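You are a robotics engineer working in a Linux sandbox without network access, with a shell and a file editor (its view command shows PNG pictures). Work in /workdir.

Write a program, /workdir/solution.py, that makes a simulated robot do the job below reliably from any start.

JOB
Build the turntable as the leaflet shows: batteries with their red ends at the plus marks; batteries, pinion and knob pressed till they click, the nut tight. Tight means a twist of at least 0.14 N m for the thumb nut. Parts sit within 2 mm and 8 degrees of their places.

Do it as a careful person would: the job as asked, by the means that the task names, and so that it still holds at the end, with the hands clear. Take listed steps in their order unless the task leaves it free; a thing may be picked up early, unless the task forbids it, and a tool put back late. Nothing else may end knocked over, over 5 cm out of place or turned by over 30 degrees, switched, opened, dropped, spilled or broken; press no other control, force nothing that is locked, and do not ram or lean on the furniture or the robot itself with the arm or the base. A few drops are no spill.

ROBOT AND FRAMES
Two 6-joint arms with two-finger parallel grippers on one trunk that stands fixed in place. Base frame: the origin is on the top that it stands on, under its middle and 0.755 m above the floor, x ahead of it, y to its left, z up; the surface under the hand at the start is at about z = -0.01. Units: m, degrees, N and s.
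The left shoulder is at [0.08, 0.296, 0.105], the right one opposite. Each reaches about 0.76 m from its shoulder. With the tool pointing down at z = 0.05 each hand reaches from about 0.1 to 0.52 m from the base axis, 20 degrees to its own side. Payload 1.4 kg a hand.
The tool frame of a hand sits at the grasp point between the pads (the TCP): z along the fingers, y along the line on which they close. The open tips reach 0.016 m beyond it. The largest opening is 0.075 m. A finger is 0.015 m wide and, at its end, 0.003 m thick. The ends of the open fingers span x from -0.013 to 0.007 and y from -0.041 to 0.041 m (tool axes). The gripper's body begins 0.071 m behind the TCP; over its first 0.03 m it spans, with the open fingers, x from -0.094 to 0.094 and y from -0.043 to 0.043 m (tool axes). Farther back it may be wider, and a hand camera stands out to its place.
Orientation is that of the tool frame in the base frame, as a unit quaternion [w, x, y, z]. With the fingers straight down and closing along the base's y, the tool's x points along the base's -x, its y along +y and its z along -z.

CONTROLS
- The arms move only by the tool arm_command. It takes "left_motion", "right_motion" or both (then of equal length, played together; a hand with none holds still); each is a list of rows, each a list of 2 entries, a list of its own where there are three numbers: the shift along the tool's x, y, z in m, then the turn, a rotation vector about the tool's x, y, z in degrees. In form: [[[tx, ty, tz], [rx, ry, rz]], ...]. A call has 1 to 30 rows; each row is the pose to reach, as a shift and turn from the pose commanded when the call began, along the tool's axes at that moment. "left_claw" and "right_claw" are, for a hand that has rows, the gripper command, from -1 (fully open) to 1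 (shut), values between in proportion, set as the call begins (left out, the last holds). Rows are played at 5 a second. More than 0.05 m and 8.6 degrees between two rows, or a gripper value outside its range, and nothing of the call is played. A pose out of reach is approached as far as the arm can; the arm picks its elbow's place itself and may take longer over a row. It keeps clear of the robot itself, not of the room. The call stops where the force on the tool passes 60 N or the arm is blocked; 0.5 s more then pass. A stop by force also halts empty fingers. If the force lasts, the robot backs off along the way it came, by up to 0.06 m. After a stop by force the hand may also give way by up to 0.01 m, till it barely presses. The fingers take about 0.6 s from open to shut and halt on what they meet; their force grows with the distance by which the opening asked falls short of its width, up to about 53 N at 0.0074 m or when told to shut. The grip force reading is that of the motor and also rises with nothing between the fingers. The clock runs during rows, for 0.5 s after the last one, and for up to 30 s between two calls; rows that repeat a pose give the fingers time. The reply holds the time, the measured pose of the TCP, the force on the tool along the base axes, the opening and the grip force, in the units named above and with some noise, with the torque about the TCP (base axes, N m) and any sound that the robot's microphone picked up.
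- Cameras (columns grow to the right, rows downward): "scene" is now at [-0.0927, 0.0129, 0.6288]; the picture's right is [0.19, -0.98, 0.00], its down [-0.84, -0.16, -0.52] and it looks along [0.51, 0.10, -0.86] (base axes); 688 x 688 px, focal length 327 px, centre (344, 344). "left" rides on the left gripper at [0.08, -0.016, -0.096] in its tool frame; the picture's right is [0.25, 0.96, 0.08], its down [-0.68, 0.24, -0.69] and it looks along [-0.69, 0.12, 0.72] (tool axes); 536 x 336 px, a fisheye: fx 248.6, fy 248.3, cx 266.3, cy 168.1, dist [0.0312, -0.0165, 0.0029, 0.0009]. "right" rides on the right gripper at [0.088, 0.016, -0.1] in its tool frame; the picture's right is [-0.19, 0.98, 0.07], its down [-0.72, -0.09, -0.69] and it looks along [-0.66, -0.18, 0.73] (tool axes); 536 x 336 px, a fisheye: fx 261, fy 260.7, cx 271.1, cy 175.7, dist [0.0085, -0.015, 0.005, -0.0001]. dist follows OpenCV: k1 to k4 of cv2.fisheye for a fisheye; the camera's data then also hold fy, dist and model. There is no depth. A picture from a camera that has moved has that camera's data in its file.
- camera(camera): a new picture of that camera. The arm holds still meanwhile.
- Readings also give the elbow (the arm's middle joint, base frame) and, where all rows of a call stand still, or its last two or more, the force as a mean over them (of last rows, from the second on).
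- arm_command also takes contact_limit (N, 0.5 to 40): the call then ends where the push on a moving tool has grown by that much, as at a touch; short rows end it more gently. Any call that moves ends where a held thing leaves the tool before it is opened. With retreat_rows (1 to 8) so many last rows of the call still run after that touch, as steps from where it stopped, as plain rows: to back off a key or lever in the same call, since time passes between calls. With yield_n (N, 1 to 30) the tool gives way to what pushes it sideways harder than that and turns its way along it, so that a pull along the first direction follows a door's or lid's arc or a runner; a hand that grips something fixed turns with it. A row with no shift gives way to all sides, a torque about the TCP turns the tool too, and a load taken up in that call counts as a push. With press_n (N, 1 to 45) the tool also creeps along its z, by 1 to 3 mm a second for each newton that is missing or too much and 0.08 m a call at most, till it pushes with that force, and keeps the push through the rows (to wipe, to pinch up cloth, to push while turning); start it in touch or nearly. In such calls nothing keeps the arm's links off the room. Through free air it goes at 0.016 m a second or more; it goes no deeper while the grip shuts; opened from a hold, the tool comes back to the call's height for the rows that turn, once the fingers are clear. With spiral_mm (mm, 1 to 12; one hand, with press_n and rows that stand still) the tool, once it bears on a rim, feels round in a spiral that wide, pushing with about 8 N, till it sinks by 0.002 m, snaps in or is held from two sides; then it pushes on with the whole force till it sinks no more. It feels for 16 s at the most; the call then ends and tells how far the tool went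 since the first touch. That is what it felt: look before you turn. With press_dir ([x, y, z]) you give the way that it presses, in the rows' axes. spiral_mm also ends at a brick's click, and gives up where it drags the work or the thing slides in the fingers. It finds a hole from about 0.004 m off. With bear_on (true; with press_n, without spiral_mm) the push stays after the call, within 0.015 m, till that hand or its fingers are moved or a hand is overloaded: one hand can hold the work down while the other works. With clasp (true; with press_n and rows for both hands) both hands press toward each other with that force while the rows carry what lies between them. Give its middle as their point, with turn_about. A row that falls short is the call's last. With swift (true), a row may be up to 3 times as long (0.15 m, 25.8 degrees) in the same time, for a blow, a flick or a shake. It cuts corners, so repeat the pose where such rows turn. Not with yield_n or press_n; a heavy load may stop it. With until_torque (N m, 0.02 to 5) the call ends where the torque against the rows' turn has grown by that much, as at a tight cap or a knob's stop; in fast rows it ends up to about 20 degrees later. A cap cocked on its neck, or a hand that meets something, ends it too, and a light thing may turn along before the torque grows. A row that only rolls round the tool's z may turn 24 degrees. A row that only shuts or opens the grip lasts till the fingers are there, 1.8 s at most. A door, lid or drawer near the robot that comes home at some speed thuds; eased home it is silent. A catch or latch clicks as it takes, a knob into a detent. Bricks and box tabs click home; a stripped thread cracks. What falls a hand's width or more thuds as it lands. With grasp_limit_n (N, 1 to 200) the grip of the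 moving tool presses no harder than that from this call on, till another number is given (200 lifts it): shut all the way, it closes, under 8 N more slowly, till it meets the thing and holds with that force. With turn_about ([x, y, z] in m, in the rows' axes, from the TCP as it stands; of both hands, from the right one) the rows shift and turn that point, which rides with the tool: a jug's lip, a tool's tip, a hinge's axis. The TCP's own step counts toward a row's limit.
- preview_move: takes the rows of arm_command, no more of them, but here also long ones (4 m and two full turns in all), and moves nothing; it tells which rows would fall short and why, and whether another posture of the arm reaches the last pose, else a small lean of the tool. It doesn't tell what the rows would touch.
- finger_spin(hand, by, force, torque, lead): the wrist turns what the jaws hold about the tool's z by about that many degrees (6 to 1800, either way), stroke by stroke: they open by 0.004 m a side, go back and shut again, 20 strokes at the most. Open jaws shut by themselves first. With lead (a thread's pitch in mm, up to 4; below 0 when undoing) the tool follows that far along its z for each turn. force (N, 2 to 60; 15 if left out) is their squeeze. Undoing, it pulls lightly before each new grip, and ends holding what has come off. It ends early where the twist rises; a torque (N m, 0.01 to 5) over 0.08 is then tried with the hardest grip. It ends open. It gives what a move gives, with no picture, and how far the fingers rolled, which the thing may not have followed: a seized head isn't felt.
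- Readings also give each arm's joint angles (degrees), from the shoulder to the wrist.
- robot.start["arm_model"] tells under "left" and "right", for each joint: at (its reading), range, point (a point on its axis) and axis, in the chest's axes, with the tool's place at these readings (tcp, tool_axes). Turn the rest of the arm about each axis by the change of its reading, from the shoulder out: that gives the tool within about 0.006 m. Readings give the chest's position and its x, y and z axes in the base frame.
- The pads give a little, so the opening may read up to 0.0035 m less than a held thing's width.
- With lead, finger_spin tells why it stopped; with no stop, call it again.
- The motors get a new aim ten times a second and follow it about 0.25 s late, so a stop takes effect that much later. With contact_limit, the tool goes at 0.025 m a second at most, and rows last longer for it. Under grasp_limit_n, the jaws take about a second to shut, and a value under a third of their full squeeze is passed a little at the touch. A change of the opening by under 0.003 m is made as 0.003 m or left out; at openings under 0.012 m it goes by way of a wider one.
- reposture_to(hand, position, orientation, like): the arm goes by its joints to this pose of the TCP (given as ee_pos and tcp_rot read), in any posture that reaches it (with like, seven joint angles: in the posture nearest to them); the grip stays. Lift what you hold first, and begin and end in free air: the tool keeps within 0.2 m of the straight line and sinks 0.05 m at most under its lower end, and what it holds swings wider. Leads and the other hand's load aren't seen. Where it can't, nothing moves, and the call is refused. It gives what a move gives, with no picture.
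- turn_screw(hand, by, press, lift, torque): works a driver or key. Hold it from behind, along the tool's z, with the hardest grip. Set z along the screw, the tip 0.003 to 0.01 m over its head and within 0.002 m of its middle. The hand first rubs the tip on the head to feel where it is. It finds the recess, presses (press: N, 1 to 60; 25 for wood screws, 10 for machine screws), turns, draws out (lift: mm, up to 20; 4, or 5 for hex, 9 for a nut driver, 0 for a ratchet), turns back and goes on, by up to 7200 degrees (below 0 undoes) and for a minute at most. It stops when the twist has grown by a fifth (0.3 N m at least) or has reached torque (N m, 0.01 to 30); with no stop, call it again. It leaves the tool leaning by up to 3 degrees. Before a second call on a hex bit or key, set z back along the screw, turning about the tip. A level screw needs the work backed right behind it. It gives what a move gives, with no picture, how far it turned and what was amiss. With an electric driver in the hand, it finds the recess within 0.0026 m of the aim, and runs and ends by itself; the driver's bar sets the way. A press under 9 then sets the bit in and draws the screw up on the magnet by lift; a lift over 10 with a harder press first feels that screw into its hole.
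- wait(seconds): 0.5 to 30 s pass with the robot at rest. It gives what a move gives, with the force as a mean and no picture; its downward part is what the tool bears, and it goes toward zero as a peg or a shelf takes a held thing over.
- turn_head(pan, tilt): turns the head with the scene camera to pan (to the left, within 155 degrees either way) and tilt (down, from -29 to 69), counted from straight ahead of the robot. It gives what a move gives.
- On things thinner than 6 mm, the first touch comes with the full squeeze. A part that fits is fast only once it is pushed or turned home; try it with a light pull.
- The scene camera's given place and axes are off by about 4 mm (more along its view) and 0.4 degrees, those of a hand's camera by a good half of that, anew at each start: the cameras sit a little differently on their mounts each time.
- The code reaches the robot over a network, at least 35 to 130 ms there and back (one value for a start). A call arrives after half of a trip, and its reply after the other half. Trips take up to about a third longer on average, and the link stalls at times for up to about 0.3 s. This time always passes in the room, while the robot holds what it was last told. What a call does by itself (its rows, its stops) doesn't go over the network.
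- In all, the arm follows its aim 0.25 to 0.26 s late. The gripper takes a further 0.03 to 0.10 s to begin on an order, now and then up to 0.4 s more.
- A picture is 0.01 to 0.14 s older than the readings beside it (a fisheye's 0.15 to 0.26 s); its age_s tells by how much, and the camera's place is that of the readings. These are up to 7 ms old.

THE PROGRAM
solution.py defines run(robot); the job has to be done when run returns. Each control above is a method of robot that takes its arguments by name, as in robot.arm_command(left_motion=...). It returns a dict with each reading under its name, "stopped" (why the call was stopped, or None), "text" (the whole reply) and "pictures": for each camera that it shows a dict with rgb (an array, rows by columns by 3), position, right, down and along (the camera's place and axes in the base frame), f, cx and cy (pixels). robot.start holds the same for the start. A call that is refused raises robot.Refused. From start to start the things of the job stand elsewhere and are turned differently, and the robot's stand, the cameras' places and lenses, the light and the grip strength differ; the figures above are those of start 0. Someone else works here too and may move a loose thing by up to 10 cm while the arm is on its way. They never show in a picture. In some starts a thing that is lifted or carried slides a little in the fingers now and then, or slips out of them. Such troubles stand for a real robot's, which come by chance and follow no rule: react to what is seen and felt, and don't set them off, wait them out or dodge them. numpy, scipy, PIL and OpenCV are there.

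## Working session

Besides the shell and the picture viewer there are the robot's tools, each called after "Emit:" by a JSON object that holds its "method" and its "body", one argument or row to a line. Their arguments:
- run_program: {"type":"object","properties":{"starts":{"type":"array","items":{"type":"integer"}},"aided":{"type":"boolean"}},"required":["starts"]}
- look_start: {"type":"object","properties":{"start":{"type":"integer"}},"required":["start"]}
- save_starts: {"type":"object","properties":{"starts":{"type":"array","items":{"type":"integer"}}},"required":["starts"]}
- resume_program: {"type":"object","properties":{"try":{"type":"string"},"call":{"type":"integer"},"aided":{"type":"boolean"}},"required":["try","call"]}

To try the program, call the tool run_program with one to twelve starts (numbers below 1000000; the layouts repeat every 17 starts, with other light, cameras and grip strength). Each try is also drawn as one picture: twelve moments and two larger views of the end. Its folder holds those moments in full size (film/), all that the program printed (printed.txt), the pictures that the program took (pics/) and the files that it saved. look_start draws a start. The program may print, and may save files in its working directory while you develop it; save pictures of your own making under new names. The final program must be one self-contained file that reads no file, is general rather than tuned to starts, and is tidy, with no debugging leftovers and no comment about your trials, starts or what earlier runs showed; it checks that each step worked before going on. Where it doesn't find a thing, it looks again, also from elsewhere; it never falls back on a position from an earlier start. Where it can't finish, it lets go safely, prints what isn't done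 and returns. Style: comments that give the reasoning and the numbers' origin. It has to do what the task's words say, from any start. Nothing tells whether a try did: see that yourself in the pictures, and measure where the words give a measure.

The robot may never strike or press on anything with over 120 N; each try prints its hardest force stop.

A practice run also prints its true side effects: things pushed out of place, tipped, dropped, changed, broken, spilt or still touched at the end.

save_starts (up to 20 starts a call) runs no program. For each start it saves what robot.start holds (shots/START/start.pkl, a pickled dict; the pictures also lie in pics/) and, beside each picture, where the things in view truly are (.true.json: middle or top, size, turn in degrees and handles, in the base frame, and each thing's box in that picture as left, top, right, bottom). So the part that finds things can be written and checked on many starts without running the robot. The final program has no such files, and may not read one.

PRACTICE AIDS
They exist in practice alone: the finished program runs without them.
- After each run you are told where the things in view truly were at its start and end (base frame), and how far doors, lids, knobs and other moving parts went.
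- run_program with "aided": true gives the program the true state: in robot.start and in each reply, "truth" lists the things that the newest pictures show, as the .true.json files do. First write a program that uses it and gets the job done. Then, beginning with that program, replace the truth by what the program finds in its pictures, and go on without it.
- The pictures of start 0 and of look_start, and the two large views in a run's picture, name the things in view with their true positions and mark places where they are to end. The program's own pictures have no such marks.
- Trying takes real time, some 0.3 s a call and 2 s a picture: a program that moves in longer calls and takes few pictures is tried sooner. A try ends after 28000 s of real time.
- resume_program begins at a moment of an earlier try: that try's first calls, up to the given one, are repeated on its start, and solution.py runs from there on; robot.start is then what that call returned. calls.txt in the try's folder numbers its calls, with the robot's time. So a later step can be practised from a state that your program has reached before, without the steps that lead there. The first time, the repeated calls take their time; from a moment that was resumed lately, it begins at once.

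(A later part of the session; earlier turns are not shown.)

```bash
cd /workdir; cat src/25_models.py src/30_picture.py
```

```text
# ----------------------------------------------------------------------------
# The kit and the hand. Sizes (mm) and colours are measured from close-up pictures.
# ----------------------------------------------------------------------------

WHITE, STEEL, BLACK = (0.8, 0.8, 0.8), (0.6, 0.6, 0.6), (0.15, 0.15, 0.16)
RED, YELLOW, BLUE = (0.74, 0.22, 0.2), (0.8, 0.62, 0.12), (0.22, 0.38, 0.72)
WOOD, BOARD_BLUE = (0.6, 0.45, 0.28), (0.47, 0.53, 0.62)
GREEN, BRASS, DARK_BRASS = (0.14, 0.42, 0.24), (0.62, 0.45, 0.12), (0.38, 0.26, 0.06)

# The housing's frame lies on its underside, below the spindle; the knob is at -x, -y.
FLOOR = 7
BAYS = (-26, -52, -78)
SOCKETS = ((66, 62), (66, -62), (-66, -62), (-66, 62))
MOTOR_AT, BLUE_AT, YELLOW_AT, KNOB_AT = (32.42, 50.63), (45.92, 27.25), (36, 0), (-84, -89)


def housing_solids(plus_sides=()):
    """The empty housing. plus_sides tells for each bay on which side in y its plus mark is."""
    solids = [box((-95, 95), (-100, 100), (0, FLOOR), WHITE, outlined=False),
              Tube(14.9, FLOOR, 15.5, BLACK, MOTOR_AT, bore=12.45),
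              Tube(4.7, FLOOR, 29.3, BLUE, BLUE_AT), Tube(2, 29.3, 44, STEEL, BLUE_AT, outlined=False),
              Tube(4.7, FLOOR, 36, YELLOW, YELLOW_AT), Tube(2, 36, 51, STEEL, YELLOW_AT, outlined=False),
              Tube(6.65, FLOOR, 45.4, RED), Tube(3, 45.4, 86, STEEL, outlined=False),
              Tube(11.1, FLOOR, 42.7, WHITE, KNOB_AT), Tube(3, 42.7, 52, STEEL, KNOB_AT, outlined=False)]
    solids += [Tube(11, FLOOR, 22.2, WHITE, at, bore=8.65) for at in SOCKETS]
    for side in (-1, 1):
        solids += [box((97.1 * side, 100 * side), (-95, 95), (4, 40.5), WHITE),
                   box((-90, 90), (102.1 * side, 105 * side), (4, 40.5), WHITE)]
    for x, plus in itertools.zip_longest(BAYS, plus_sides):
        solids.append(box((x - 5, x + 5), (-26, 26), (FLOOR, 9.9), BLACK))
        for side in (-1, 1):
            solids.append(box((x - 8.6, x + 8.6), (26.1 * side, 29.3 * side), (FLOOR, 22.1),
                              RED if side == plus else BLACK))
            solids += [box((x + 7.9 * jaw, x + 10.5 * jaw), (14.3 * side, 19.8 * side), (FLOOR, 17.8), BLACK)
                       for jaw in (-1, 1)]
    return solids


def finger_solids(width):
    """The fingers at this opening (mm) and their rail, in the tool frame."""
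    solids = [box((-94, 7), (-48, 48), (-100, -60), BLACK, outlined=False)]
    for side in (-1, 1):
        tip, middle, root, back = (
            [(x, side * (width / 2 + y), z) for x in (x_min, 7.3) for y in (inner, outer)]
            for z, x_min, inner, outer in ((14.5, -5.1, -0.2, 2.5), (-12.1, -28.2, 0.6, 7.25),
                                           (-48, -60.5, 3, 22.1), (-60, -94, 0, 25)))
        solids += [Block(tip + middle, BLACK), Block(middle + root, BLACK),
                   Block(root + back, BLACK, outlined=False)]
    return solids


class Kind:
    """A kind of part. Its frame lies in its underside, with z along its axis.

    It is gripped where it is this wide, with the fingertips at most `depth` below its top.
    """

    def __init__(self, name, solids, width=0, top=0, depth=0, square=False):
        self.name, self.solids, self.square = name, solids, square
        self.width, self.top, self.depth = width, top, depth
        self.skin = np.vstack([solid.skin(4 * MM) for solid in solids])
        self.radius, self.height = length(self.skin[:, :2]).max(), self.skin[:, 2].max()
        self.middle = UP * self.height / 2
        self.reach = length(self.skin - self.middle).max()
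        self.rolls = self.height > 1.2 * self.radius  # it can lie on its side


HOUSING = Kind("housing", housing_solids(), square=True)
BATTERY = Kind("battery", [Tube(6.9, 0, 34.2, GREEN), Tube(6.9, 34.2, 48.8, RED)], 14, 50, 25)
MOTOR = Kind("motor", [Tube(12, 0, 20.7, (0.45, 0.35, 0.25), lid=(0.7, 0.7, 0.75)), Tube(3.9, 20.7, 22.3, BRASS),
                       Tube(1, 22.3, 32, STEEL, outlined=False)], 24, 20.7, 9.5)
PINION = Kind("pinion", [Tube(7.5, 0, 11.6, DARK_BRASS, bore=1.5, lid=BRASS)], 13, 12, 9)
BLUE_GEAR = Kind("blue gear", [Tube(20.4, 0, 4, BLUE), Tube(8, 4, 14, BLUE, bore=2)], 16, 14, 8)
YELLOW_GEAR = Kind("yellow gear", [Tube(21.8, 0, 4, YELLOW), Tube(8, 4, 14, YELLOW, bore=2)], 16, 14, 8)
RED_GEAR = Kind("red gear", [Tube(28.9, 0, 3.5, RED), Tube(11, 3.5, 8, RED), box((-7, 7), (-7, 7), (8, 17.5), RED),
                             Tube(3, 17.5, 17.55, (0.15, 0.03, 0.03))], 14, 17.5, 7.5, square=True)
POST = Kind("ball post", [Tube(7.85, 0, 39.7, BLACK), Tube(4.25, 39.7, 44, STEEL)], 16, 39.7, 16)
PLATTER = Kind("platter", [Tube(97.6, 0, 4.8, BLACK), Tube(16.1, 4.8, 22, BLACK, lid=STEEL),
                           box((-7.25, 7.25), (-7.25, 7.25), (22, 22.05), (0.25, 0.25, 0.25))],
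               32, 22, 14, square=True)
KNOB = Kind("speed knob", [Tube(10.1, 1, 15, BLACK)], 20, 16, 11)
NUT = Kind("thumb nut", [Tube(14.1, 0.8, 14.2, DARK_BRASS, lid=BRASS)], 28, 15, 10)



class Seat:
    """Where a part belongs in the housing (mm). Its foot, a point of its own frame, has to find the
    seat at the height `entry`, and may have to pass over the spindle's tip at `approach` before that."""

    def __init__(self, kind, at, height, entry, clicks=False, approach=0, posture=np.eye(4), foot=(0, 0, 0)):
        self.kind, self.clicks, self.foot = kind, clicks, np.array(foot) * MM
        self.place, self.entry, self.approach = np.r_[at, height], entry, max(entry, approach)
        self.pose = shift(*self.place * MM) @ posture @ shift(*-self.foot)


def leaflet_steps(plus_sides):
    """The seats in the leaflet's order. A battery's z points to its red end."""
    return [*(Seat(BATTERY, (x, 0), 16.9, 29, clicks=True, posture=turn(x=-90 * plus), foot=(0, 0, 25))
              for x, plus in zip(BAYS, plus_sides)),
            Seat(MOTOR, MOTOR_AT, 6, 15.5), Seat(PINION, MOTOR_AT, 29, 38, clicks=True),
            Seat(BLUE_GEAR, BLUE_AT, 29.3, 44.6), Seat(YELLOW_GEAR, YELLOW_AT, 36, 51.5),
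            Seat(RED_GEAR, (0, 0), 45.4, 86), *(Seat(POST, at, 6.2, 22.2) for at in SOCKETS),
            Seat(PLATTER, (0, 0), 52.3, 63, approach=86), Seat(KNOB, KNOB_AT, 42, 54, clicks=True),
            Seat(NUT, (0, 0), 75.5, 86)]


# The kit lies on a blue board with a notch, low wooden holders and the leaflet's stand. The
# board's frame lies in the middle of its top. The room's walls begin just beyond its edges.
BOARD = Kind("board", [*(Tube(15, 0, 9, WOOD, (-136.3, y), bore=9) for y in (203, 270, 337, 404)),
                       *(box((x - 2.5, x + 2.5), (-316.5, -292.5), (0, 5), WOOD)
                         for x in (113.4, 94.4, 52.4, 33.4, -9.6, -28.6))])
BOARD_THICKNESS, BACK_WALL, SIDE_WALLS = 9, 183, 603
LEAFLET_FOOT = (-19, 153)
LEAFLET = np.array([(LEAFLET_FOOT[0] + 0.57 * z, LEAFLET_FOOT[1] + y, z)
                    for y in range(0, 431, 10) for z in range(0, 271, 10)]) * MM
# The robot's feet, in the base frame.
FEET = Kind("feet", [Tube(55, -10, 40, BLACK),
                     *(box((17, 104), (190 * side, 405 * side), (-10, 0), BLACK) for side in (-1, 1)),
                     *(box((24, 96), (198 * side, 398 * side), (0, 20), BLACK) for side in (-1, 1)),
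                     *(Tube(35, 20, 60, BLACK, (60, 299 * side)) for side in (-1, 1))])


def board_covers(x, y):
    return (x > -175) & (abs(y) < 579) & ~((x < 74) & (-264 < y) & (y < -73))

# ----------------------------------------------------------------------------
# Pictures, and fitting a solid model to the edges in them.
# ----------------------------------------------------------------------------

def likeness(colours, wanted, hue_spread=0.3, shade_spread=0.6):
    """From 1 for the same colour down to 0. The spreads are those of the colours' logarithms."""
    ratio = np.log((np.maximum(colours, 0) + 0.06) / (np.float32(wanted) + 0.06))
    shade = ratio @ np.full(3, 1 / 3, np.float32)
    return np.exp(-(shade / shade_spread) ** 2 - (length(ratio) ** 2 - 3 * shade ** 2) / hue_spread ** 2)


class Picture:
    """A hand camera's picture with its lens, the camera's pose and the hand's (solids, pose)."""

    def __init__(self, data, pose, gains, hand):
        self.pose, self.eye, self.hand = pose, pose[:3, 3], hand
        self.rgb = (data["rgb"] * (gains / 255)).astype(np.float32)
        self.smooth = cv2.GaussianBlur(self.rgb, (0, 0), 0.7)
        self.focal = np.array([data["f"], data["fy"]])
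        self.centre = np.array([data["cx"], data["cy"]])
        self.dist = np.r_[np.asarray(data["dist"])[::-1], 1.0]
        self.size = np.array(self.rgb.shape[1::-1])

    def pixels(self, points):
        points = (points - self.eye) @ self.pose[:3, :3]
        off_axis = np.maximum(length(points[..., :2]), 1e-12)
        angle = np.arctan2(off_axis, points[..., 2])
        scale = angle * np.polyval(self.dist, angle * angle) / off_axis
        return points[..., :2] * scale[..., None] * self.focal + self.centre

    def rays(self, pixels):
        flat = (pixels - self.centre) / self.focal
        angle = radius = np.maximum(length(flat), 1e-12)
        for _ in range(5):
            angle = radius / np.polyval(self.dist, angle * angle)
        rays = np.concatenate([flat * (np.sin(angle) / radius)[..., None], np.cos(angle)[..., None]], -1)
        return rays @ self.pose[:3, :3].T

    def shows(self, pixels, margin=4):
        """Whether pixels lie in the frame and in the lens's image circle (radius 275 px)."""
        return (((pixels > margin) & (pixels < self.size - 1 - margin)).all(-1)
                & (length(pixels - self.centre) < 265 - margin))

    def clear(self):
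        """An image that is 1 where the room shows, and 0 on and near the fingers."""
        pixels = np.mgrid[2:self.size[0]:4, 2:self.size[1]:4].T
        depth, _ = cast_rays([self.hand], self.eye, self.rays(pixels).reshape(-1, 3))
        clear = np.isinf(depth).reshape(pixels.shape[:2]) & self.shows(pixels, 0)
        return cv2.resize(cv2.erode(np.float32(clear), None, borderValue=0), self.size)

    def standing_out(self):
        """An image that is near 1 where the colour differs from that of its surroundings."""
        small = np.uint8(255 * self.smooth[2::4, 2::4].clip(0, 1))
        return 1 - likeness(self.smooth, cv2.resize(cv2.medianBlur(small, 25), self.size) / np.float32(255), 0.2, 0.35)

    def sample(self, pixels, image=None):
        """The image at a two-dimensional array of pixels."""
        return cv2.remap(self.smooth if image is None else image, pixels.astype(np.float32), None,
                         cv2.INTER_CUBIC, borderMode=cv2.BORDER_REPLICATE)

    def colours_at(self, points):
        return self.sample(self.pixels(points)[None])[0]

    def sees(self, points):
        """Whether points lie in the frame, clear of the fingers."""
        return self.sample(self.pixels(points)[None], self.clear)[0] > 0.5


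class Outline:
    """The visible edges of a body in a picture, with the colours expected on either side."""

    def __init__(self, picture, solids, pose, others=(), step_px=3.0):
        self.picture = picture
        eye = apply(inverse(pose), picture.eye)
        spacing = step_px * length(eye) / picture.focal[0]
        parts = [(*solid.outline(eye, spacing), i) for i, solid in enumerate(solids) if solid.outlined]
        points, tangents = (np.vstack([part[k] for part in parts]) for k in (0, 1))
        owners = np.concatenate([np.full(len(part[0]), part[2]) for part in parts])
        pixels = picture.pixels(apply(pose, points))
        along = picture.pixels(apply(pose, points + 0.1 * MM * tangents)) - pixels
        normals = unit(along)[:, ::-1] * [1, -1]
        keep = picture.shows(pixels)
        points, pixels, normals, owners = points[keep], pixels[keep], normals[keep], owners[keep]

        # Rays just beside the edge tell whether it is hidden. Rays 2.2 px off tell
        # whether another edge lies so near that the blur would merge the two.
        offsets = np.array([-2.2, -0.2, 0.2, 2.2])
        rays = picture.rays(pixels + offsets[:, None, None] * normals)
        depth, colours = cast_rays([(solids, pose), *others], picture.eye, rays.reshape(-1, 3))
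        depth, colours = depth.reshape(4, -1), colours.reshape(4, -1, 3)
        behind = np.minimum(depth[1], depth[2]) - length(apply(pose, points) - picture.eye)
        known = np.nan_to_num(colours, nan=5.0)
        changes = np.diff(known, axis=0)
        sizes = np.minimum(length(changes), 0.7)
        alike = (changes * changes[1]).sum(-1) > 0
        clutter = (sizes * np.where(alike, 2.0, 0.7))[[0, 2]].max(0)
        keep = (behind > -3 * MM) & (sizes[1] > 0.15) & (clutter < sizes[1])
        self.points, self.pixels, self.normals = points[keep], pixels[keep], normals[keep]
        self.owners = owners[keep]
        self.before, self.after = colours[1, keep], colours[2, keep]

    def strengths(self, reach):
        """How strongly the colour changes as expected, every half pixel along each normal."""
        offsets = np.arange(-reach - 2, reach + 2.25, 0.5)
        strip = self.picture.sample(self.pixels[:, None] + offsets[:, None] * self.normals[:, None])
        # Where the model doesn't know the background, the picture supplies it.
        before = np.where(np.isnan(self.before[:, None]), strip[:, :-8], self.before[:, None])
        after = np.where(np.isnan(self.after[:, None]), strip[:, 8:], self.after[:, None])
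        slope = strip[:, 5:-3] - strip[:, 3:-5]
        agreement = (unit(slope) * unit(after - before)).sum(-1)
        return offsets[4:-4], length(slope) * np.clip(0.5 + agreement, 0, 1)

    def matches(self, reach):
        """The three strongest edges across each point: their offsets in px and strengths."""
        offsets, strength = self.strengths(reach)
        left, middle, right = strength[:, :-2], strength[:, 1:-1], strength[:, 2:]
        peaks = np.where((middle > left) & (middle >= right), middle, 0)
        fine = offsets[1:-1] + 0.25 * (right - left) / np.maximum(2 * middle - left - right, 1e-6)
        best = np.argsort(-peaks, axis=1)[:, :3]
        return np.take_along_axis(fine, best, 1), np.take_along_axis(peaks, best, 1)

    def best_slide(self, reach, blur):
        """The shift, within reach px, that lays the outline on the strongest edges."""
        pixels = self.pixels.round().astype(int)
        low, high = pixels.min(0), pixels.max(0)
        crop = self.picture.sample(np.mgrid[low[0] - reach:high[0] + reach + 1, low[1] - reach:high[1] + reach + 1].T)
        down, right = np.gradient(cv2.GaussianBlur(crop, (0, 0), blur) * blur, axis=(0, 1))
        score = np.zeros((2 * reach + 1, 2 * reach + 1))
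        for (u, v), normal, change in zip(pixels - low, self.normals, self.after - self.before):
            window = np.s_[v:v + 2 * reach + 1, u:u + 2 * reach + 1]
            slope = normal[0] * right[window] + normal[1] * down[window]
            score += np.tanh((length(slope) if np.isnan(change[0]) else slope @ change) / 0.08)
        return np.array(np.unravel_index(score.argmax(), score.shape))[::-1] - reach

    def moves(self, pose):
        """How far each point lies along its normal when the body has this pose (px)."""
        return ((self.picture.pixels(apply(pose, self.points)) - self.pixels) * self.normals).sum(1)

    def jacobian(self, pose):
        here = self.moves(pose)
        return np.array([(self.moves(nudged(pose, 0.01 * axis)) - here) / 0.01 for axis in np.eye(6)]).T


class Fit:
    """A body's pose, fitted to the edges of one picture.

    doubt is the covariance of a pose (mm and degrees, as in nudged). support is
    the share of the outline's points that lie on an edge, and count their number.
    """

    def __init__(self, picture, solids, guess, doubt, others=(), reaches=(8, 4, 2.5), start=None):
        self.pose = guess if start is None else start
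        self.support, self.count, self.doubt = 0.0, 0, doubt
        prior = np.linalg.inv(doubt)
        for reach in reaches:
            outline = Outline(picture, solids, self.pose, others)
            if len(outline.points) < 8:
                self.support = 0.0
                return
            found, strength = outline.matches(reach)
            # Slopes under 0.015 a pixel are grain; from 0.06 on an edge counts in full.
            trust = np.clip((strength - 0.015) / 0.045, 0, 1) * strength / (strength[:, :1] + 1e-6)
            jacobian = outline.jacobian(self.pose)
            rows = np.arange(len(found))
            for scale in np.geomspace(reach / 2, max(0.5, reach / 6), 5):
                errors = found - outline.moves(self.pose)[:, None]
                likely = trust / (1 + (errors / scale) ** 2) ** 2
                error, weight = errors[rows, likely.argmax(1)], likely.max(1)
                # Neighbouring points err together, so each counts as if 2 * scale px off.
                weighted = jacobian.T * weight / (2 * scale) ** 2
                self.doubt = np.linalg.inv(weighted @ jacobian + prior)
                pull = weighted @ error + prior @ difference(self.pose, guess)
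                self.pose = nudged(self.pose, self.doubt @ pull)
            on_edge = (abs(found - outline.moves(self.pose)[:, None]) < 1.0) & (trust > 0.15)
            self.count, self.support = len(found), on_edge.any(1).mean()


def slid(picture, solids, pose, others, reach, blur=1.4):
    """A coarse fit: the pose swung about the camera till the outline meets edges."""
    outline = Outline(picture, solids, pose, others, step_px=4.0)
    if len(outline.points) < 8:
        return pose
    middle = np.median(outline.pixels, axis=0)
    before, after = picture.rays(middle), picture.rays(middle + outline.best_slide(reach, blur))
    return about(picture.eye, swing(before, after)) @ pose
```

```bash
cd /workdir; cat src/40_linkage.py src/50_room.py src/55_space.py
```

```text
# ----------------------------------------------------------------------------
# The arm's links, and the errors between its readings and where it truly is.
# ----------------------------------------------------------------------------

DOWN = turn(y=180)  # fingers straight down, closing along the base's y

# Link sizes as robot.start["arm_model"] gives them. The TCP lies 44 mm off the last axis.
UPPER_ARM = np.array([0, 0, 0.264])
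FOREARM = np.array([0.245, 0, 0.060])
WRIST = np.array([0, 0, -0.074])
HAND = np.array([0.044, 0, 0.1662])
SHOULDER = np.array([0.02, 0, 0])
STIFFNESS = np.array([80, 80, 80, 10, 10, 10])  # N m per radian, measured by pressing on the table


class Linkage:
    """Kinematics of one arm. Joint angles are counted alike for both arms: the first,
    fifth and sixth from straight ahead, the others as the robot reads them."""

    # What may be wrong: six joint zeros (degrees), the sag of four joints (degrees per N m), the
    # hand's seat (mm, degrees) and the foot's place (mm). Means and spreads are measured by camera.
    USUAL = np.r_[0, -0.9, 0, 0, 0, 0, 0.08, 0.05, 0.55, 0.1, 0, 0, -1.5, np.zeros(6)]
    SPREAD = np.r_[0.6, 0.7, 0.7, 2.2, 1.6, 2.5, 0.05, 0.07, 0.2, 0.5, 0.6, 0.6, 1.2, 0.25, 0.25, 0.25, 12, 6, 4]

    def __init__(self, side):
        self.base = np.array([0.06, 0.3 if side == "left" else -0.3, 0.105])
        self.errors = self.USUAL.copy()

    def frames(self, q):
        """Poses of the shoulder, the elbow, the wrist and the tool."""
        shoulder = shift(*self.base) @ turn(z=q[0]) @ shift(*SHOULDER)
        elbow = shoulder @ turn(y=q[1]) @ shift(*UPPER_ARM)
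        wrist = elbow @ turn(y=q[2] - 90) @ shift(*FOREARM) @ turn(y=q[3] - 90)
        tool = wrist @ shift(*WRIST) @ turn(x=q[4]) @ turn(z=q[5]) @ DOWN @ shift(*HAND)
        return shoulder, elbow, wrist, tool

    def joints(self, tool):
        """The joint angles for a tool pose; out of reach, the elbow comes out straight."""
        centre = apply(tool, -HAND) - self.base
        swivel = heading(centre)
        back = turn(z=-swivel)
        m = (back @ tool @ DOWN)[:3, :3]
        pitch, roll, spin = np.degrees([np.arctan2(m[0, 2], m[2, 2]), -np.arcsin(np.clip(m[1, 2], -1, 1)),
                                        np.arctan2(m[1, 0], m[1, 1])])
        wrist = apply(back, centre) - apply(turn(y=pitch), WRIST) - SHOULDER
        a, b = length(UPPER_ARM), length(FOREARM)
        bend = np.arccos(np.clip((wrist @ wrist - a * a - b * b) / (2 * a * b), -1, 1))
        lift = np.degrees(np.arctan2(wrist[0], wrist[2]) - np.arctan2(b * np.sin(bend), a + b * np.cos(bend)))
        elbow = np.degrees(bend + np.arctan2(FOREARM[2], FOREARM[0]))
        return np.array([swivel, lift, elbow, pitch - lift - elbow + 180, roll, spin])

    def bones(self, tool):
        """Points along the arm's column, its upper arm, its forearm and its hand."""
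        corners = [self.base * [1, 1, 0], *(frame[:3, 3] for frame in self.frames(self.joints(tool)))]
        return [np.linspace(a, b, 9) for a, b in zip(corners, corners[1:])]

    def upright(self, swivel, reach, height, yaw=0.0):
        """A pose with the fingers straight down, in polar coordinates round the arm's column."""
        return shift(*self.base[:2], height) @ turn(z=swivel) @ shift(reach) @ turn(z=yaw) @ DOWN

    def sweep(self, start, end, pace=1.0):
        """Poses along a straight line in joint space; at full pace 35 mm or 8 degrees apart."""
        first, last = self.joints(start), self.joints(end)
        quarters = [self.frames(q)[3] for q in np.linspace(first, last, 5)]
        moves = np.array([difference(a, b) for a, b in zip(quarters, quarters[1:])])
        count = int(4 / pace * max(length(moves[:, :3]).max() / 35, length(moves[:, 3:]).max() / 8)) + 1
        return [self.frames(q)[3] for q in np.linspace(first, last, count + 1)[1:]]

    def slips(self, q, errors):
        """By how much the true joint angles exceed the readings q."""
        shoulder, elbow, wrist, tool = self.frames(q)
        flat = inverse(shoulder)
        elbow_x, wrist_x = (flat @ elbow)[0, 3], (flat @ wrist)[0, 3]
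        hand = apply(flat @ tool, [-0.04, 0, -0.11])
        # Torques of rough weights: 12 N at the elbow, 10 N each at the wrist and the hand.
        torques = np.array([12 * elbow_x + 10 * (wrist_x + hand[0]), 10 * (wrist_x + hand[0] - 2 * elbow_x),
                            10 * (hand[0] - wrist_x), -10 * hand[1]])
        return errors[:6] + np.r_[0, errors[6:10] * torques, 0]

    def true_pose(self, reading, errors=None):
        errors = self.errors if errors is None else errors
        q = self.joints(reading)
        return shift(*errors[16:] * MM) @ nudged(self.frames(q + self.slips(q, errors))[3], errors[10:16])

    def oddity(self, errors):
        """How unusual such errors are, in standard deviations. Straight ahead of the
        shoulder, the readings are set to give the fingertips' place within about 2 mm."""
        home = placed(DOWN, self.base + [0.24, 0, -0.055])
        return np.r_[(errors - self.USUAL) / self.SPREAD, difference(home, self.true_pose(home, errors))[:3] / 2]

    def reading(self, true_pose):
        """The reading at which the tool truly has this pose."""
        q = self.joints(shift(*-self.errors[16:] * MM) @ true_pose @ inverse(nudged(np.eye(4), self.errors[10:16])))
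        return self.frames(q - self.slips(q - self.slips(q, self.errors), self.errors))[3]

    def slack(self, true_pose):
        """Degrees left to the nearest joint limit; the elbow is also kept from straightening."""
        q = self.joints(shift(*-self.errors[16:] * MM) @ true_pose) - self.errors[:6]
        return min(q[1] + 60, q[2] - 28, 165 - q[2], 86.5 - abs(q[3]), 86 - abs(q[4]), 116 - abs(q[5]))

    def pushing(self, aim, tool, point, force):
        """The command, instead of this aim, at which a blocked tool pushes its point with this force."""
        q = self.joints(tool)
        levers = [apply(self.frames(q + 0.01 * axis)[3], point) - apply(tool, point) for axis in np.eye(6)]
        return self.frames(self.joints(aim) + np.degrees(np.array(levers) / np.radians(0.01) @ force / STIFFNESS))[3]


# ----------------------------------------------------------------------------
# What is known of the room.
# ----------------------------------------------------------------------------

class Trouble(Exception):
    """A step didn't work."""


class NoWay(Trouble):
    """No free way leads to a pose; nothing has moved."""


class Missing(Trouble):
    """A part isn't where it was last seen."""

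    def __init__(self, part):
        super().__init__(f"the {part.kind.name} isn't where it was")
        self.part = part


class Part:
    """A part that has been seen."""

    def __init__(self, kind, pose):
        self.kind, self.pose = kind, pose
        self.seat = None  # its pose in the housing's frame, once it is built in

    @property
    def middle(self):
        return apply(self.pose, self.kind.middle)

    def spread(self, xy, z, tilt, spin):
        return spread(xy, z, tilt, spin, self.pose, self.kind.middle)


class Room:
    def __init__(self):
        self.board = Part(BOARD, np.eye(4))
        self.housing = None
        self.parts = [self.board, Part(FEET, np.eye(4))]  # the housing will be one of them, too

    @property
    def level(self):
        return self.board.pose[2, 3]

    def on_board(self, points):
        """Points' x and y in the board's frame, in mm."""
        return np.moveaxis(apply(inverse(self.board.pose), points), -1, 0)[:2] / MM

    def ground(self, points):
        """The height of the board or the bare table below these points."""
        return self.level - BOARD_THICKNESS * MM * ~board_covers(*self.on_board(points))

    def wall_gaps(self, points):
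        x, y = self.on_board(points)
        return np.minimum(BACK_WALL - x, SIDE_WALLS - abs(y)) * MM

    def is_open(self, points):
        """Whether a part can lie there: within the walls, and not under the leaflet."""
        x, y = self.on_board(points)
        return (self.wall_gaps(points) > 0) & ((x < LEAFLET_FOOT[0]) | (y < LEAFLET_FOOT[1]))

    def place(self, part, pose):
        part.pose = pose
        for other in self.parts:
            if other.seat is not None:
                other.pose = self.housing.pose @ other.seat

    def loose(self, kind):
        return [part for part in self.parts if part.kind is kind and part.seat is None]

    def beside(self, part):
        """Solids and poses of the other parts, which may hide this one or stand behind it."""
        return [(other.kind.solids, other.pose) for other in self.parts if other is not part
                and length(part.middle - other.middle) < part.kind.reach + other.kind.reach + 0.05]

    def points(self, without=None):
        """Points on everything that stands on the table."""
        return np.vstack([apply(self.board.pose, LEAFLET),
                          *(apply(part.pose, part.kind.skin) for part in self.parts if part is not without)])


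# ----------------------------------------------------------------------------
# How much space an arm has, and free ways for it.
# ----------------------------------------------------------------------------

CRAMPED = 8  # from about this cost on, an arm is likely to touch something
ARM_RADIUS, ELBOW_RADIUS = 0.036, 0.06
MAST = np.linspace(0 * UP, 0.15 * UP, 6)  # higher up it leans away backward
# The fifth joint's motor stands far out from the wrist, on the side away from the shoulder.
WRIST_MOTOR = Block([(x, 32 * y, 32 * z - 74) for x in (0, 104) for y, z, _ in circle(12)], BLACK)
# The gaps, as in Space.gaps, that a moving arm should keep: it trails and sags by up to a centimetre.
ROOMY = np.array([2, 0.02, 0.025, 0.018])


@functools.cache
def hand_shell(width):
    """The hand's blocks at this opening, each with the gap (m) that it should keep."""
    rail, *fingers = finger_solids(width)
    camera = Block([(x, y, z) for y in (-42, 42) for x, z in
                    ((97, -83), (113, -100), (85, -130), (-10, -130), (-10, -105))], BLACK)
    wrist = Block([(30 * x - 44, 30 * y, z) for x, y, _ in circle(10) for z in (-200, -100)], BLACK)
    # The farther from the fingertips, the less exactly the hand is steered.
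    return [*zip(fingers, np.array([0, 1, 3] * 2) * MM), (rail, 4 * MM), (camera, 4 * MM), (wrist, 12 * MM)]


def short(value, enough):
    """0 while the value is enough; 1 when it is down to nothing."""
    return np.maximum(0.0, 1 - value / np.asarray(enough)) ** 2


def cheapest(options, more_cost, limit=np.inf):
    """The total cost and the best of some (cost, option), where more_cost(option) is slow to reckon."""
    best = np.inf, None
    for cost, option in sorted(options, key=lambda entry: entry[0]):
        if cost >= min(best[0], limit):
            break
        cost += more_cost(option)
        if cost < min(best[0], limit):
            best = cost, option
    return best


def shortest_path(legs, more_cost, limit=np.inf):
    """The cost and the nodes of the best path from node 0 to node 1. legs(node) gives (cost, next
    node); more_cost(node, next node) is slow, and only reckoned for a leg that is about to be used."""
    order, done = itertools.count(), set()
    queue = [(0, next(order), True, [0])]
    while queue and queue[0][0] < limit:
        cost, _, checked, path = heapq.heappop(queue)
        if path[-1] in done:
            continue
        if not checked:
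            heapq.heappush(queue, (cost + more_cost(*path[-2:]), next(order), True, path))
        elif path[-1] == 1:
            return cost, path
        else:
            done.add(path[-1])
            for more, node in legs(path[-1]):
                heapq.heappush(queue, (cost + more, next(order), False, [*path, node]))
    return np.inf, []


class Space:
    """Rates poses of one hand, with things standing as they do now and the other arm at rest."""

    def __init__(self, arm, without=None):
        self.arm, self.links, self.room = arm, arm.links, arm.room
        points = self.room.points(without or arm.held)
        self.tall, self.tree = points[points[:, 2] > 0.06], KDTree(points)
        self.columns = np.ascontiguousarray(np.c_[points, np.ones(len(points))].T, np.float32)
        self.trunk = np.vstack([MAST, *arm.other.links.bones(arm.other.rest)])

    def hand_gap(self, tool, width):
        """The hand's least gap to things and the table, beyond what its blocks should keep."""
        shell = hand_shell(round(width))
        gaps = [apply(tool, block.corners)[:, 2].min() - self.room.level - keep for block, keep in shell if keep]
        # Only what lies within 0.04 m of the hand's bounding box is of interest.
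        x, y, z = local = np.float32(inverse(tool)[:3]) @ self.columns
        local = local[:, (abs(x) < 0.15) & (abs(y) < 0.1) & (z < 0.055)].T
        return min(gaps + [block.least_distance(local, 0.04 + keep) - keep for block, keep in shell])

    def load_gap(self, kind, pose):
        """The least gap between a carried part and things, walls or the table."""
        skin = apply(pose, kind.skin[::1 + len(kind.skin) // 600])
        return min(self.tree.query(skin, distance_upper_bound=0.04)[0].min(), self.room.wall_gaps(skin).min(),
                   skin[:, 2].min() - self.room.level)

    def arm_gaps(self, tool, width):
        """The gaps to the robot's own trunk, and from the arm's high parts to the room."""
        _, elbow, wrist, _ = self.links.frames(self.links.joints(tool))
        blocks = [(WRIST_MOTOR, wrist), *((block, tool) for block, _ in hand_shell(round(width)))]
        outermost = np.vstack([elbow[:3, 3] + ELBOW_RADIUS * circle(16),
                               *(apply(pose, block.corners) for block, pose in blocks)])
        # The other arm rests only about where it should, so it is given a wider berth.
        trunk = [(np.vstack(self.links.bones(tool)[:2]), ARM_RADIUS), (self.trunk, ARM_RADIUS + 0.025)]
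        return (min(block.distance(apply(inverse(pose), bones)).min() - radius
                    for block, pose in blocks for bones, radius in trunk),
                min(WRIST_MOTOR.least_distance(apply(inverse(wrist), self.tall), 0.1),
                    self.room.wall_gaps(outermost).min()))

    def gaps(self, tool, width):
        """Degrees left to a joint limit, the two gaps of the arm and that of the hand."""
        return np.array([self.links.slack(tool), *self.arm_gaps(tool, width), self.hand_gap(tool, width)])

    def cost(self, tool, width, enough=0.005, ask=False):
        """0 for a roomy pose, and more the more the gaps fall short. The trunk's
        model is rough, so where it alone is in the way, the robot may be asked."""
        slack = self.links.slack(tool)
        if slack < 0:
            return np.inf
        to_trunk, to_room = self.arm_gaps(tool, width)
        cost = short(slack, 6) + 2 * CRAMPED * short(to_room, 0.01 + enough)
        if cost < 4 * CRAMPED:
            cost += 4 * short(self.hand_gap(tool, width), enough)
        if ask and cost < CRAMPED / 2 and -0.022 < to_trunk < 0.004 and self.arm.reaches(tool):
            to_trunk = 0.004 + to_trunk / 10
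        return cost + CRAMPED * short(to_trunk, 0.01 + enough)


def waypoints(links, ends):
    """Poses by which a hand may get round things: above and beside its two ends, and half way
    out from the shoulder, where there is room to turn the wrist."""
    poses = []
    for end in ends:
        inward = unit((links.base - end[:3, 3]) * [1, 1, 0])
        poses += [shift(*(inward * reach + rise * UP)) @ end
                  for reach in (0, 0.06, -0.06) for rise in (0.025, 0.05, 0.08, 0.12)]
        for other, (reach, height) in itertools.product(ends, ((0.2, 0.15), (0.26, 0.15), (0.26, 0.09))):
            poses.append(links.upright(links.joints(end)[0], reach, height, links.joints(other)[5]))
    return poses


def free_way(arm, target, width, share):
    """The rows of the shortest way to the target that keeps this share of the roomy gaps, if there is one."""
    space, links, ends = Space(arm), arm.links, [arm.pose, target]

    def gaps(pose):
        found = space.gaps(pose, width)
        if arm.held:
            found[3] = min(found[3], space.load_gap(arm.held.kind, pose @ arm.grip))
        return found / ROOMY

    at_ends = [gaps(end) for end in ends]

    def is_free(pose):
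        # Near a cramped end it is enough that the gaps grow, to the full over 100 mm.
        needed = [there + share * length(difference(end, pose)) / 100 - 0.15 for end, there in zip(ends, at_ends)]
        return (gaps(pose) >= np.minimum(share, np.minimum(*needed))).all()

    nodes = ends + waypoints(links, ends)
    # The arm's big joints move the hand much farther than those of the wrist.
    joints = np.array([links.joints(node) for node in nodes]) * [1, 1, 1, 0.5, 0.5, 0.3]
    to_go = length(joints - joints[1])

    def detours(a):
        return zip(length(joints - joints[a]) + to_go - to_go[a] + 3, range(len(nodes)))

    def blocked(a, b):
        return 0 if all(map(is_free, links.sweep(nodes[a], nodes[b], pace=0.4)[::-1])) else np.inf

    _, path = shortest_path(detours, blocked)
    # The repeated row keeps the arm from cutting the corner.
    return [row for a, b in zip(path, path[1:]) for row in (*links.sweep(nodes[a], nodes[b]), nodes[b])]
```

```bash
cd /workdir; cat src/60_arm.py src/65_search.py
```

```text
# ----------------------------------------------------------------------------
# One arm with its camera.
# ----------------------------------------------------------------------------

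OPEN = 75  # mm


def read_pose(reply, side):
    pose = shift(*reply[side + "_ee_pos"])
    pose[:3, :3] = Rotation.from_quat(np.roll(reply[side + "_tcp_rot"], -1)).as_matrix()
    return pose


def camera_pose(data):
    pose = shift(*data["position"])
    pose[:3, :3] = Rotation.from_matrix(np.c_[data["right"], data["down"], data["along"]]).as_matrix()
    return pose


def as_rows(moves):
    return [[(move[:3] * MM).tolist(), move[3:].tolist()] for move in np.round(moves, 2)]


class Arm:
    def __init__(self, robot, side, room):
        self.robot, self.side, self.room = robot, side, room
        self.links = Linkage(side)
        self.rest = self.lookout(40 if side == "left" else 0)
        self.other = None
        self.gains = np.ones(3)
        # The part in the fingers, its pose in the tool frame as last seen, and as it was gripped.
        self.held = self.grip = self.first_grip = None
        self.note(robot.start)
        self.aim = self.reading  # the commanded pose, but for an unknown constant
        self.data = robot.start["pictures"].get(side) or robot.camera(camera=side)["pictures"][side]
        self.given_mount = self.mount = inverse(self.reading) @ camera_pose(self.data)

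    def note(self, reply):
        self.reading = read_pose(reply, self.side)
        self.width = reply[self.side + "_gripper_width"] / MM
        self.force, self.moment = (np.array(reply[self.side + name]) for name in ("_wrist_force", "_moment"))
        if self.held:
            self.held.pose = self.pose @ self.grip
        return reply

    @property
    def pose(self):
        """Where the tool truly is, as well as that is known."""
        return self.links.true_pose(self.reading)

    def look(self):
        self.data = self.robot.camera(camera=self.side)["pictures"][self.side]
        self.reading = camera_pose(self.data) @ inverse(self.given_mount)
        return self.develop(self.data, self.width)

    def develop(self, data, width):
        """A picture from the camera's data, with the calibration as it is now."""
        tool = self.links.true_pose(camera_pose(data) @ inverse(self.given_mount))
        return Picture(data, tool @ self.mount, self.gains, (finger_solids(width), tool))

    def send(self, moves, width=None, **options):
        """One arm_command, with rows given as steps for nudged()."""
        options[self.side + "_motion"] = as_rows(moves)
        if width is not None:
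            options[self.side + "_claw"] = float(np.clip(1 - 2 * width / OPEN, -1, 1))
        try:
            reply = self.note(self.robot.arm_command(**options))
        except self.robot.Refused as refusal:
            raise Trouble(f"a move was refused: {refusal}") from None
        self.aim = nudged(self.aim, moves[-1])
        if reply["stopped"] or "out of reach" in reply["text"]:
            self.aim = self.reading
            if "torque grew" not in reply["text"]:
                raise Trouble(reply["stopped"] or "a pose was out of reach")
        return reply

    def play(self, poses, width=None, **options):
        """One move through these poses. Rows count from the last command, not from where the
        soft joints have come to rest, so rows taken from the reading also cancel the sag."""
        return self.send([difference(self.reading, self.links.reading(pose)) for pose in poses], width, **options)

    def reaches(self, pose):
        """Whether the robot can take this pose, and one 4 mm nearer to the arm's column, without meeting itself."""
        nearer = shift(*4 * MM * unit((self.links.base - pose[:3, 3]) * [1, 1, 0])) @ pose
        moves = [difference(self.reading, self.links.reading(each)) for each in (pose, nearer)]
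        return "short" not in self.robot.preview_move(**{self.side + "_motion": as_rows(moves)})["text"]

    def follow(self, poses, **options):
        for first in range(0, len(poses), 30):
            self.play(poses[first:first + 30], **options)

    def slide(self, target, step=0.02, **options):
        """A straight move in rows of at most this length and 6 degrees."""
        start = self.pose
        move = difference(start, target)
        count = int(max(length(move[:3]) * MM / step, length(move[3:]) / 6)) + 1
        self.follow([nudged(start, move * k / count) for k in range(1, count + 1)] + [target], **options)

    def settle(self, target, within, tries=3):
        """Repeats a move till friction leaves the tool this near (mm) to its target."""
        for _ in range(tries):
            if length(difference(self.pose, target) * [1, 1, 0.6, 0.5, 0.5, 0.3]) > within:
                self.slide(target)

    def set_fingers(self, width, rows=2, **options):
        self.send(np.zeros((rows, 6)), width, **options)

    # The force reading is mostly friction. How far the command has run ahead of the
    # tool tells a touch much better: one millimetre is about one newton.

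    @property
    def lead(self):
        """The command as seen from the tool."""
        return inverse(self.reading) @ self.aim

    def lag(self, free_lead):
        """How far (mm) the tool has been held up since it had this lead."""
        return ((self.reading @ free_lead)[2, 3] - self.aim[2, 3]) / MM

    def command(self, aim):
        """Moves the command itself, 10 mm a row at most."""
        move = difference(self.aim, aim)
        return self.send([*np.linspace(0, move, 2 + int(length(move) / 8))[1:], move])

    def sink(self, depth, most_lag, sideways=lambda: np.zeros(2)):
        """Goes down by this depth (mm) or till the tool is held up, and takes the push off again.
        Each step also goes sideways() mm. Returns whether the tool has met something."""
        free_lead, lowest = self.lead, self.pose[2, 3] - depth * MM
        while self.lag(free_lead) < most_lag and self.pose[2, 3] > lowest:
            self.play([shift(*sideways() * MM, -3 * MM) @ self.pose] * 2)
            if self.lag(free_lead) < 0.7:
                free_lead = self.lead
        lag = self.lag(free_lead)
        if lag >= most_lag:
            self.play([shift(z=lag * MM) @ self.pose] * 2)
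        return lag >= most_lag

    def press(self, point, most):
        """Pushes a point of the tool frame down ever harder, till it clicks. Returns whether it did."""
        start, tool, clicked = self.aim, self.reading, False
        for force in np.arange(5, most + 1, 5):
            reply = self.command(self.links.pushing(start, tool, point, -force * UP))
            clicked = "snap" in reply["text"] or "click" in reply["text"]
            # The robot halts at 60 N.
            if clicked or length(self.force) > 52:
                break
        # What has clicked sits about 2 mm deeper, and mustn't be pulled out again.
        self.command(shift(z=-2 * MM * clicked) @ start)
        return clicked

    def lookout(self, swivel, yaw=0):
        """A high pose near the arm's own foot, where it meets nothing even in an unknown room."""
        return self.links.upright(swivel, 0.2, 0.15, yaw)

    def park(self):
        if length(difference(self.pose, self.rest)) > 25:
            self.fly(self.rest)

    def travel(self, target, width=None):
        self.other.park()
        self.fly(target, width)

    def fly(self, target, width=None):
        """A move through the air that keeps clear of things."""
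        for share in (1, 0.5, 0.2):
            way = free_way(self, target, max(self.width, width or 0), share)
            log('way', share, len(way or []))
            if way:
                return self.follow(way, width=width)
        raise NoWay("there is no free way for the hand")


# ----------------------------------------------------------------------------
# Finding things: colours, seen from above, suggest places; fitted outlines decide.
# ----------------------------------------------------------------------------

SURE = 0.6
CELL = 2.5 * MM
TABLE = np.mgrid[-0.1:0.7:CELL, -0.65:0.85:CELL, 0:1].transpose(1, 2, 3, 0)[:, :, 0]


def from_above(pictures, images, heights):
    """The mean of some images, one for each picture, over the table's cells.

    Near views count most, and nan stands for pixels that tell nothing.
    """
    points = TABLE + np.multiply.outer(heights, UP)
    total, weights = np.zeros(TABLE.shape[:2]), np.full(TABLE.shape[:2], 0.02)
    for picture, image in zip(pictures, images):
        # Farther off than twice the camera's height, the view is too flat to be of use.
        cell, reach = (picture.eye - TABLE[0, 0])[:2] / CELL, 2 * abs(picture.eye[2]) / CELL
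        near = tuple(slice(max(0, int(middle - reach)), int(middle + reach) + 1) for middle in cell)
        values = picture.sample(picture.pixels(points[near]), np.float32(np.where(picture.clear > 0.5, image, np.nan)))
        weight = ~np.isnan(values) * (0.2 / length(points[near] - picture.eye)) ** 4
        total[near] += weight * np.nan_to_num(values)
        weights[near] += weight
    return np.float32(total / weights)


def around(reach):
    """x and y (mm) of a square of cells round the origin."""
    count = int(reach / CELL)
    return np.mgrid[-count:count + 1, -count:count + 1] * CELL / MM


def find_board(room, pictures):
    """Places the board where its near edge and its notch best divide blue from wood."""
    blueness = [np.tanh(4 * (picture.smooth @ [-1, 0, 1]) / (picture.smooth @ [1, 0, 1] + 0.1) + 0.4)
                for picture in pictures]
    seen = from_above(pictures, blueness, room.level)
    x, y = around(0.62)
    shape = np.float32(board_covers(x, y))
    border = (shape - cv2.GaussianBlur(shape, (0, 0), 15 * MM / CELL)) * (x < 120) * (abs(y) < 540)

    def match(yaw):
        turned = cv2.warpAffine(border, cv2.getRotationMatrix2D((len(x) // 2,) * 2, yaw, 1), x.shape)
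        _, score, _, cell = cv2.minMaxLoc(cv2.filter2D(seen, -1, turned, borderType=cv2.BORDER_CONSTANT))
        return score, yaw, cell[::-1]

    _, yaw, _ = max(map(match, np.arange(-30.0, 31, 3)))
    _, yaw, cell = max(map(match, np.arange(yaw - 2, yaw + 2.1, 0.25)))
    room.board.pose = placed(turn(z=yaw), TABLE[cell] + room.level * UP)


def balance_colours(arm, pictures):
    """Sets a camera's gains so that the board comes out in its own blue."""
    room = arm.room
    points = TABLE[board_covers(*room.on_board(TABLE)) & room.is_open(TABLE)][::7] + room.level * UP
    colours = np.vstack([picture.colours_at(points)[picture.sees(points)] for picture in pictures])
    blueness = colours[:, 2] - colours[:, 0]
    arm.gains = arm.gains * BOARD_BLUE / np.median(colours[blueness > np.percentile(blueness, 30)], axis=0)


def patches(room, seen, radius, count):
    """The places where a round patch of this radius stands out most in a view from above."""
    distance = np.hypot(*around(radius + 0.015)) * MM
    inside, outside = distance < radius, (distance > radius) & (distance < radius + 0.015)
    score = cv2.filter2D(seen * room.is_open(TABLE), -1, inside / inside.sum() - outside / outside.sum())
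    places = []
    for _ in range(count):
        place = TABLE[np.unravel_index(score.argmax(), score.shape)]
        places.append(place + room.ground(place) * UP)
        score[length(TABLE - place) < radius + 0.012] = -1
    return places


def blotted(cells, shape):
    """A mask of this shape that covers a cloud of cells and the small gaps between them."""
    cells, mask = cells.round().astype(int), np.zeros(shape, np.uint8)
    mask[tuple(cells[((cells >= 0) & (cells < shape)).all(1)].T)] = 1
    return cv2.morphologyEx(mask, cv2.MORPH_CLOSE, None)


def sight(room, part, picture, doubt, slide=0):
    """Fits a part near its last pose, after sliding its outline by up to so many px."""
    solids, others = part.kind.solids, [picture.hand, *room.beside(part)]
    start, reaches = part.pose, (6, 4, 2.5)
    if slide:
        start = slid(picture, solids, part.pose, others, slide)
    if slide > 20:
        reaches = (10, *reaches)
    return Fit(picture, solids, part.pose, doubt, others, reaches, start)


def find_big(room, kind, pictures):
    """The housing or the platter, in pictures whose poses may still be some degrees off."""
    grey = kind.solids[0].shades.mean()
    images = [likeness(picture.smooth, grey, hue_spread=0.12, shade_spread=1.5) for picture in pictures]
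    places = patches(room, from_above(pictures, images, room.level + FLOOR * MM), kind.radius, 3)
    # The fit takes in a turn of 8 degrees; turns nearly square to the board are tried first.
    for skew, place in itertools.product((0, 15, -15, 30, -30, 45), places):
        rim = place + 0.1 * circle(24)
        views = sorted(pictures, key=lambda view: -view.sees(rim).mean() / length(view.eye - place))[:3]
        guesses = [Part(kind, placed(room.board.pose @ turn(z=skew + spin), place)) for spin in (0, 90, 180, 270)]
        fits = [sight(room, guess, view, spread(30, 30, 6, 10), slide=40) for guess in guesses for view in views]
        best = max(fits, key=lambda fit: fit.support * (fit.count > 80))
        log('big', kind.name, skew, np.array([fit.support for fit in fits]))
        if best.support > 0.7 and best.count > 80:
            return Part(kind, placed(turn(z=heading(best.pose[:3, 0])), np.r_[best.pose[:2, 3], place[2]]))
    return None


def resemblance(room, part, pose, picture):
    """How well the picture's colours agree with those of the part at this pose, from 0 to 1."""
    kind = part.kind
    core = apply(pose, kind.middle + 0.7 * (kind.skin[::1 + len(kind.skin) // 80] - kind.middle))
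    rays = unit(core - picture.eye)
    depth, colours = cast_rays([(kind.solids, pose)], picture.eye, rays)
    shown = picture.sees(core) & (depth < cast_rays(room.beside(part), picture.eye, rays)[0])
    return likeness(picture.colours_at(core)[shown], colours[shown], 0.5, 1.0).sum() / max(shown.sum(), 1)


def mark_of(room, part, fit, picture):
    """How much a fit looks like the part, by its edges and its colours, from 0 to 1."""
    return fit.support * np.sqrt(resemblance(room, part, fit.pose, picture))


def postures(room, kind, body, place):
    """The ways in which a part may rest with this body of it over a place."""
    turns = [turn(z=spin) for spin in ((0, 30, 60) if kind.square else (0,))]
    if kind.rolls:
        turns += [turn(z=yaw) @ turn(y=90) for yaw in range(0, 360, 24)]
    grounds = room.ground(place + kind.reach * circle(12))
    rests = list(itertools.product(turns, set(grounds)))
    if len(rests) > len(turns):
        # It may also lean on the board's edge.
        downhill = unit((grounds.mean() - grounds) @ circle(12))
        rests += [(swing(UP, UP + downhill * np.ptp(grounds) / kind.reach) @ pose, grounds.min()) for pose in turns]
    poses = []
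    for pose, ground in rests:
        x, y, _ = place - apply(pose, UP * (body.bottom + body.top) / 2)
        poses.append(placed(pose, (x, y, ground - apply(pose, kind.skin)[:, 2].min())))
    return poses


def straighten(room, part):
    """Takes a tilt out of a part's pose that is more likely the fit's error than true."""
    axis = part.pose[:3, 2]
    nearest = UP * np.sign(axis[2]) if abs(axis[2]) > 0.7 else unit(axis * [1, 1, 0])
    on_flat = np.ptp(room.ground(part.middle + part.kind.reach * circle(12))) == 0
    if np.radians(angle_between(axis, nearest)) * part.kind.reach < (5 if on_flat else 2.5) * MM:
        part.pose = about(part.middle, swing(axis, nearest)) @ part.pose


def near_views(pictures, place):
    """Up to three pictures that show a place from about as near as any does."""
    views = sorted((view for view in pictures if view.sees(place + 0.015 * circle(8)).all()),
                   key=lambda view: length(view.eye - place))
    return [view for view in views[:3] if length(view.eye - place) < 1.5 * length(views[0].eye - place)]


def rate(room, part, views):
    """Fits a guess to some pictures, and gives it a mark from 0 to 1."""
    if not views:
        return 0
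    # The guess may be off by much of the part's length, but hardly in height.
    part.pose = sight(room, part, views[0], part.spread(20, 1.5, 6, 10), slide=18).pose
    doubt, marks, counts = part.spread(5, 2, 8, 10), [0], [1]
    for view in views:
        fit = sight(room, part, view, doubt, slide=6)
        marks.append(mark_of(room, part, fit, view))
        counts.append(fit.count)
        if max(marks) < 0.25:
            break
        if view is views[0] or fit.support > 0.5:
            part.pose, doubt = fit.pose, fit.doubt + part.spread(1.5, 0.7, 0.3, 0.3)
    return np.average(marks, weights=counts)


def search(room, kind, pictures):
    """The mark and the best guess for a part of this kind that isn't known yet."""
    known, best = room.points(without=room.board), (0, None)
    hidden = [cv2.resize(blotted(view.pixels(known)[:, ::-1] / 4 - 0.4, view.size[::-1] // 4), view.size)
              for view in pictures]
    seeds = []
    for body in kind.solids[:2]:
        images = [np.where(mask, np.nan, likeness(view.smooth, body.shades[1], 0.5, 0.9) * view.standing_out)
                  for view, mask in zip(pictures, hidden)]
        # At this height there is the body, whether it stands or lies.
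        seen = from_above(pictures, images, room.ground(TABLE) + min(body.top, 2 * kind.radius) - 2 * MM)
        seen *= 1 - blotted((known - TABLE[0, 0])[:, :2] / CELL, seen.shape)
        seeds.append([(body, place) for place in patches(room, seen, body.radius, 8)])
    for body, place in itertools.chain(*zip(*seeds)):
        views = near_views(pictures, place)
        for pose in postures(room, kind, body, place):
            part = Part(kind, pose)
            best = max(best, (rate(room, part, views), part), key=lambda entry: entry[0])
        log('search', kind.name, place * 1e3, best[0])
        if best[0] > SURE:
            break
    return best
```

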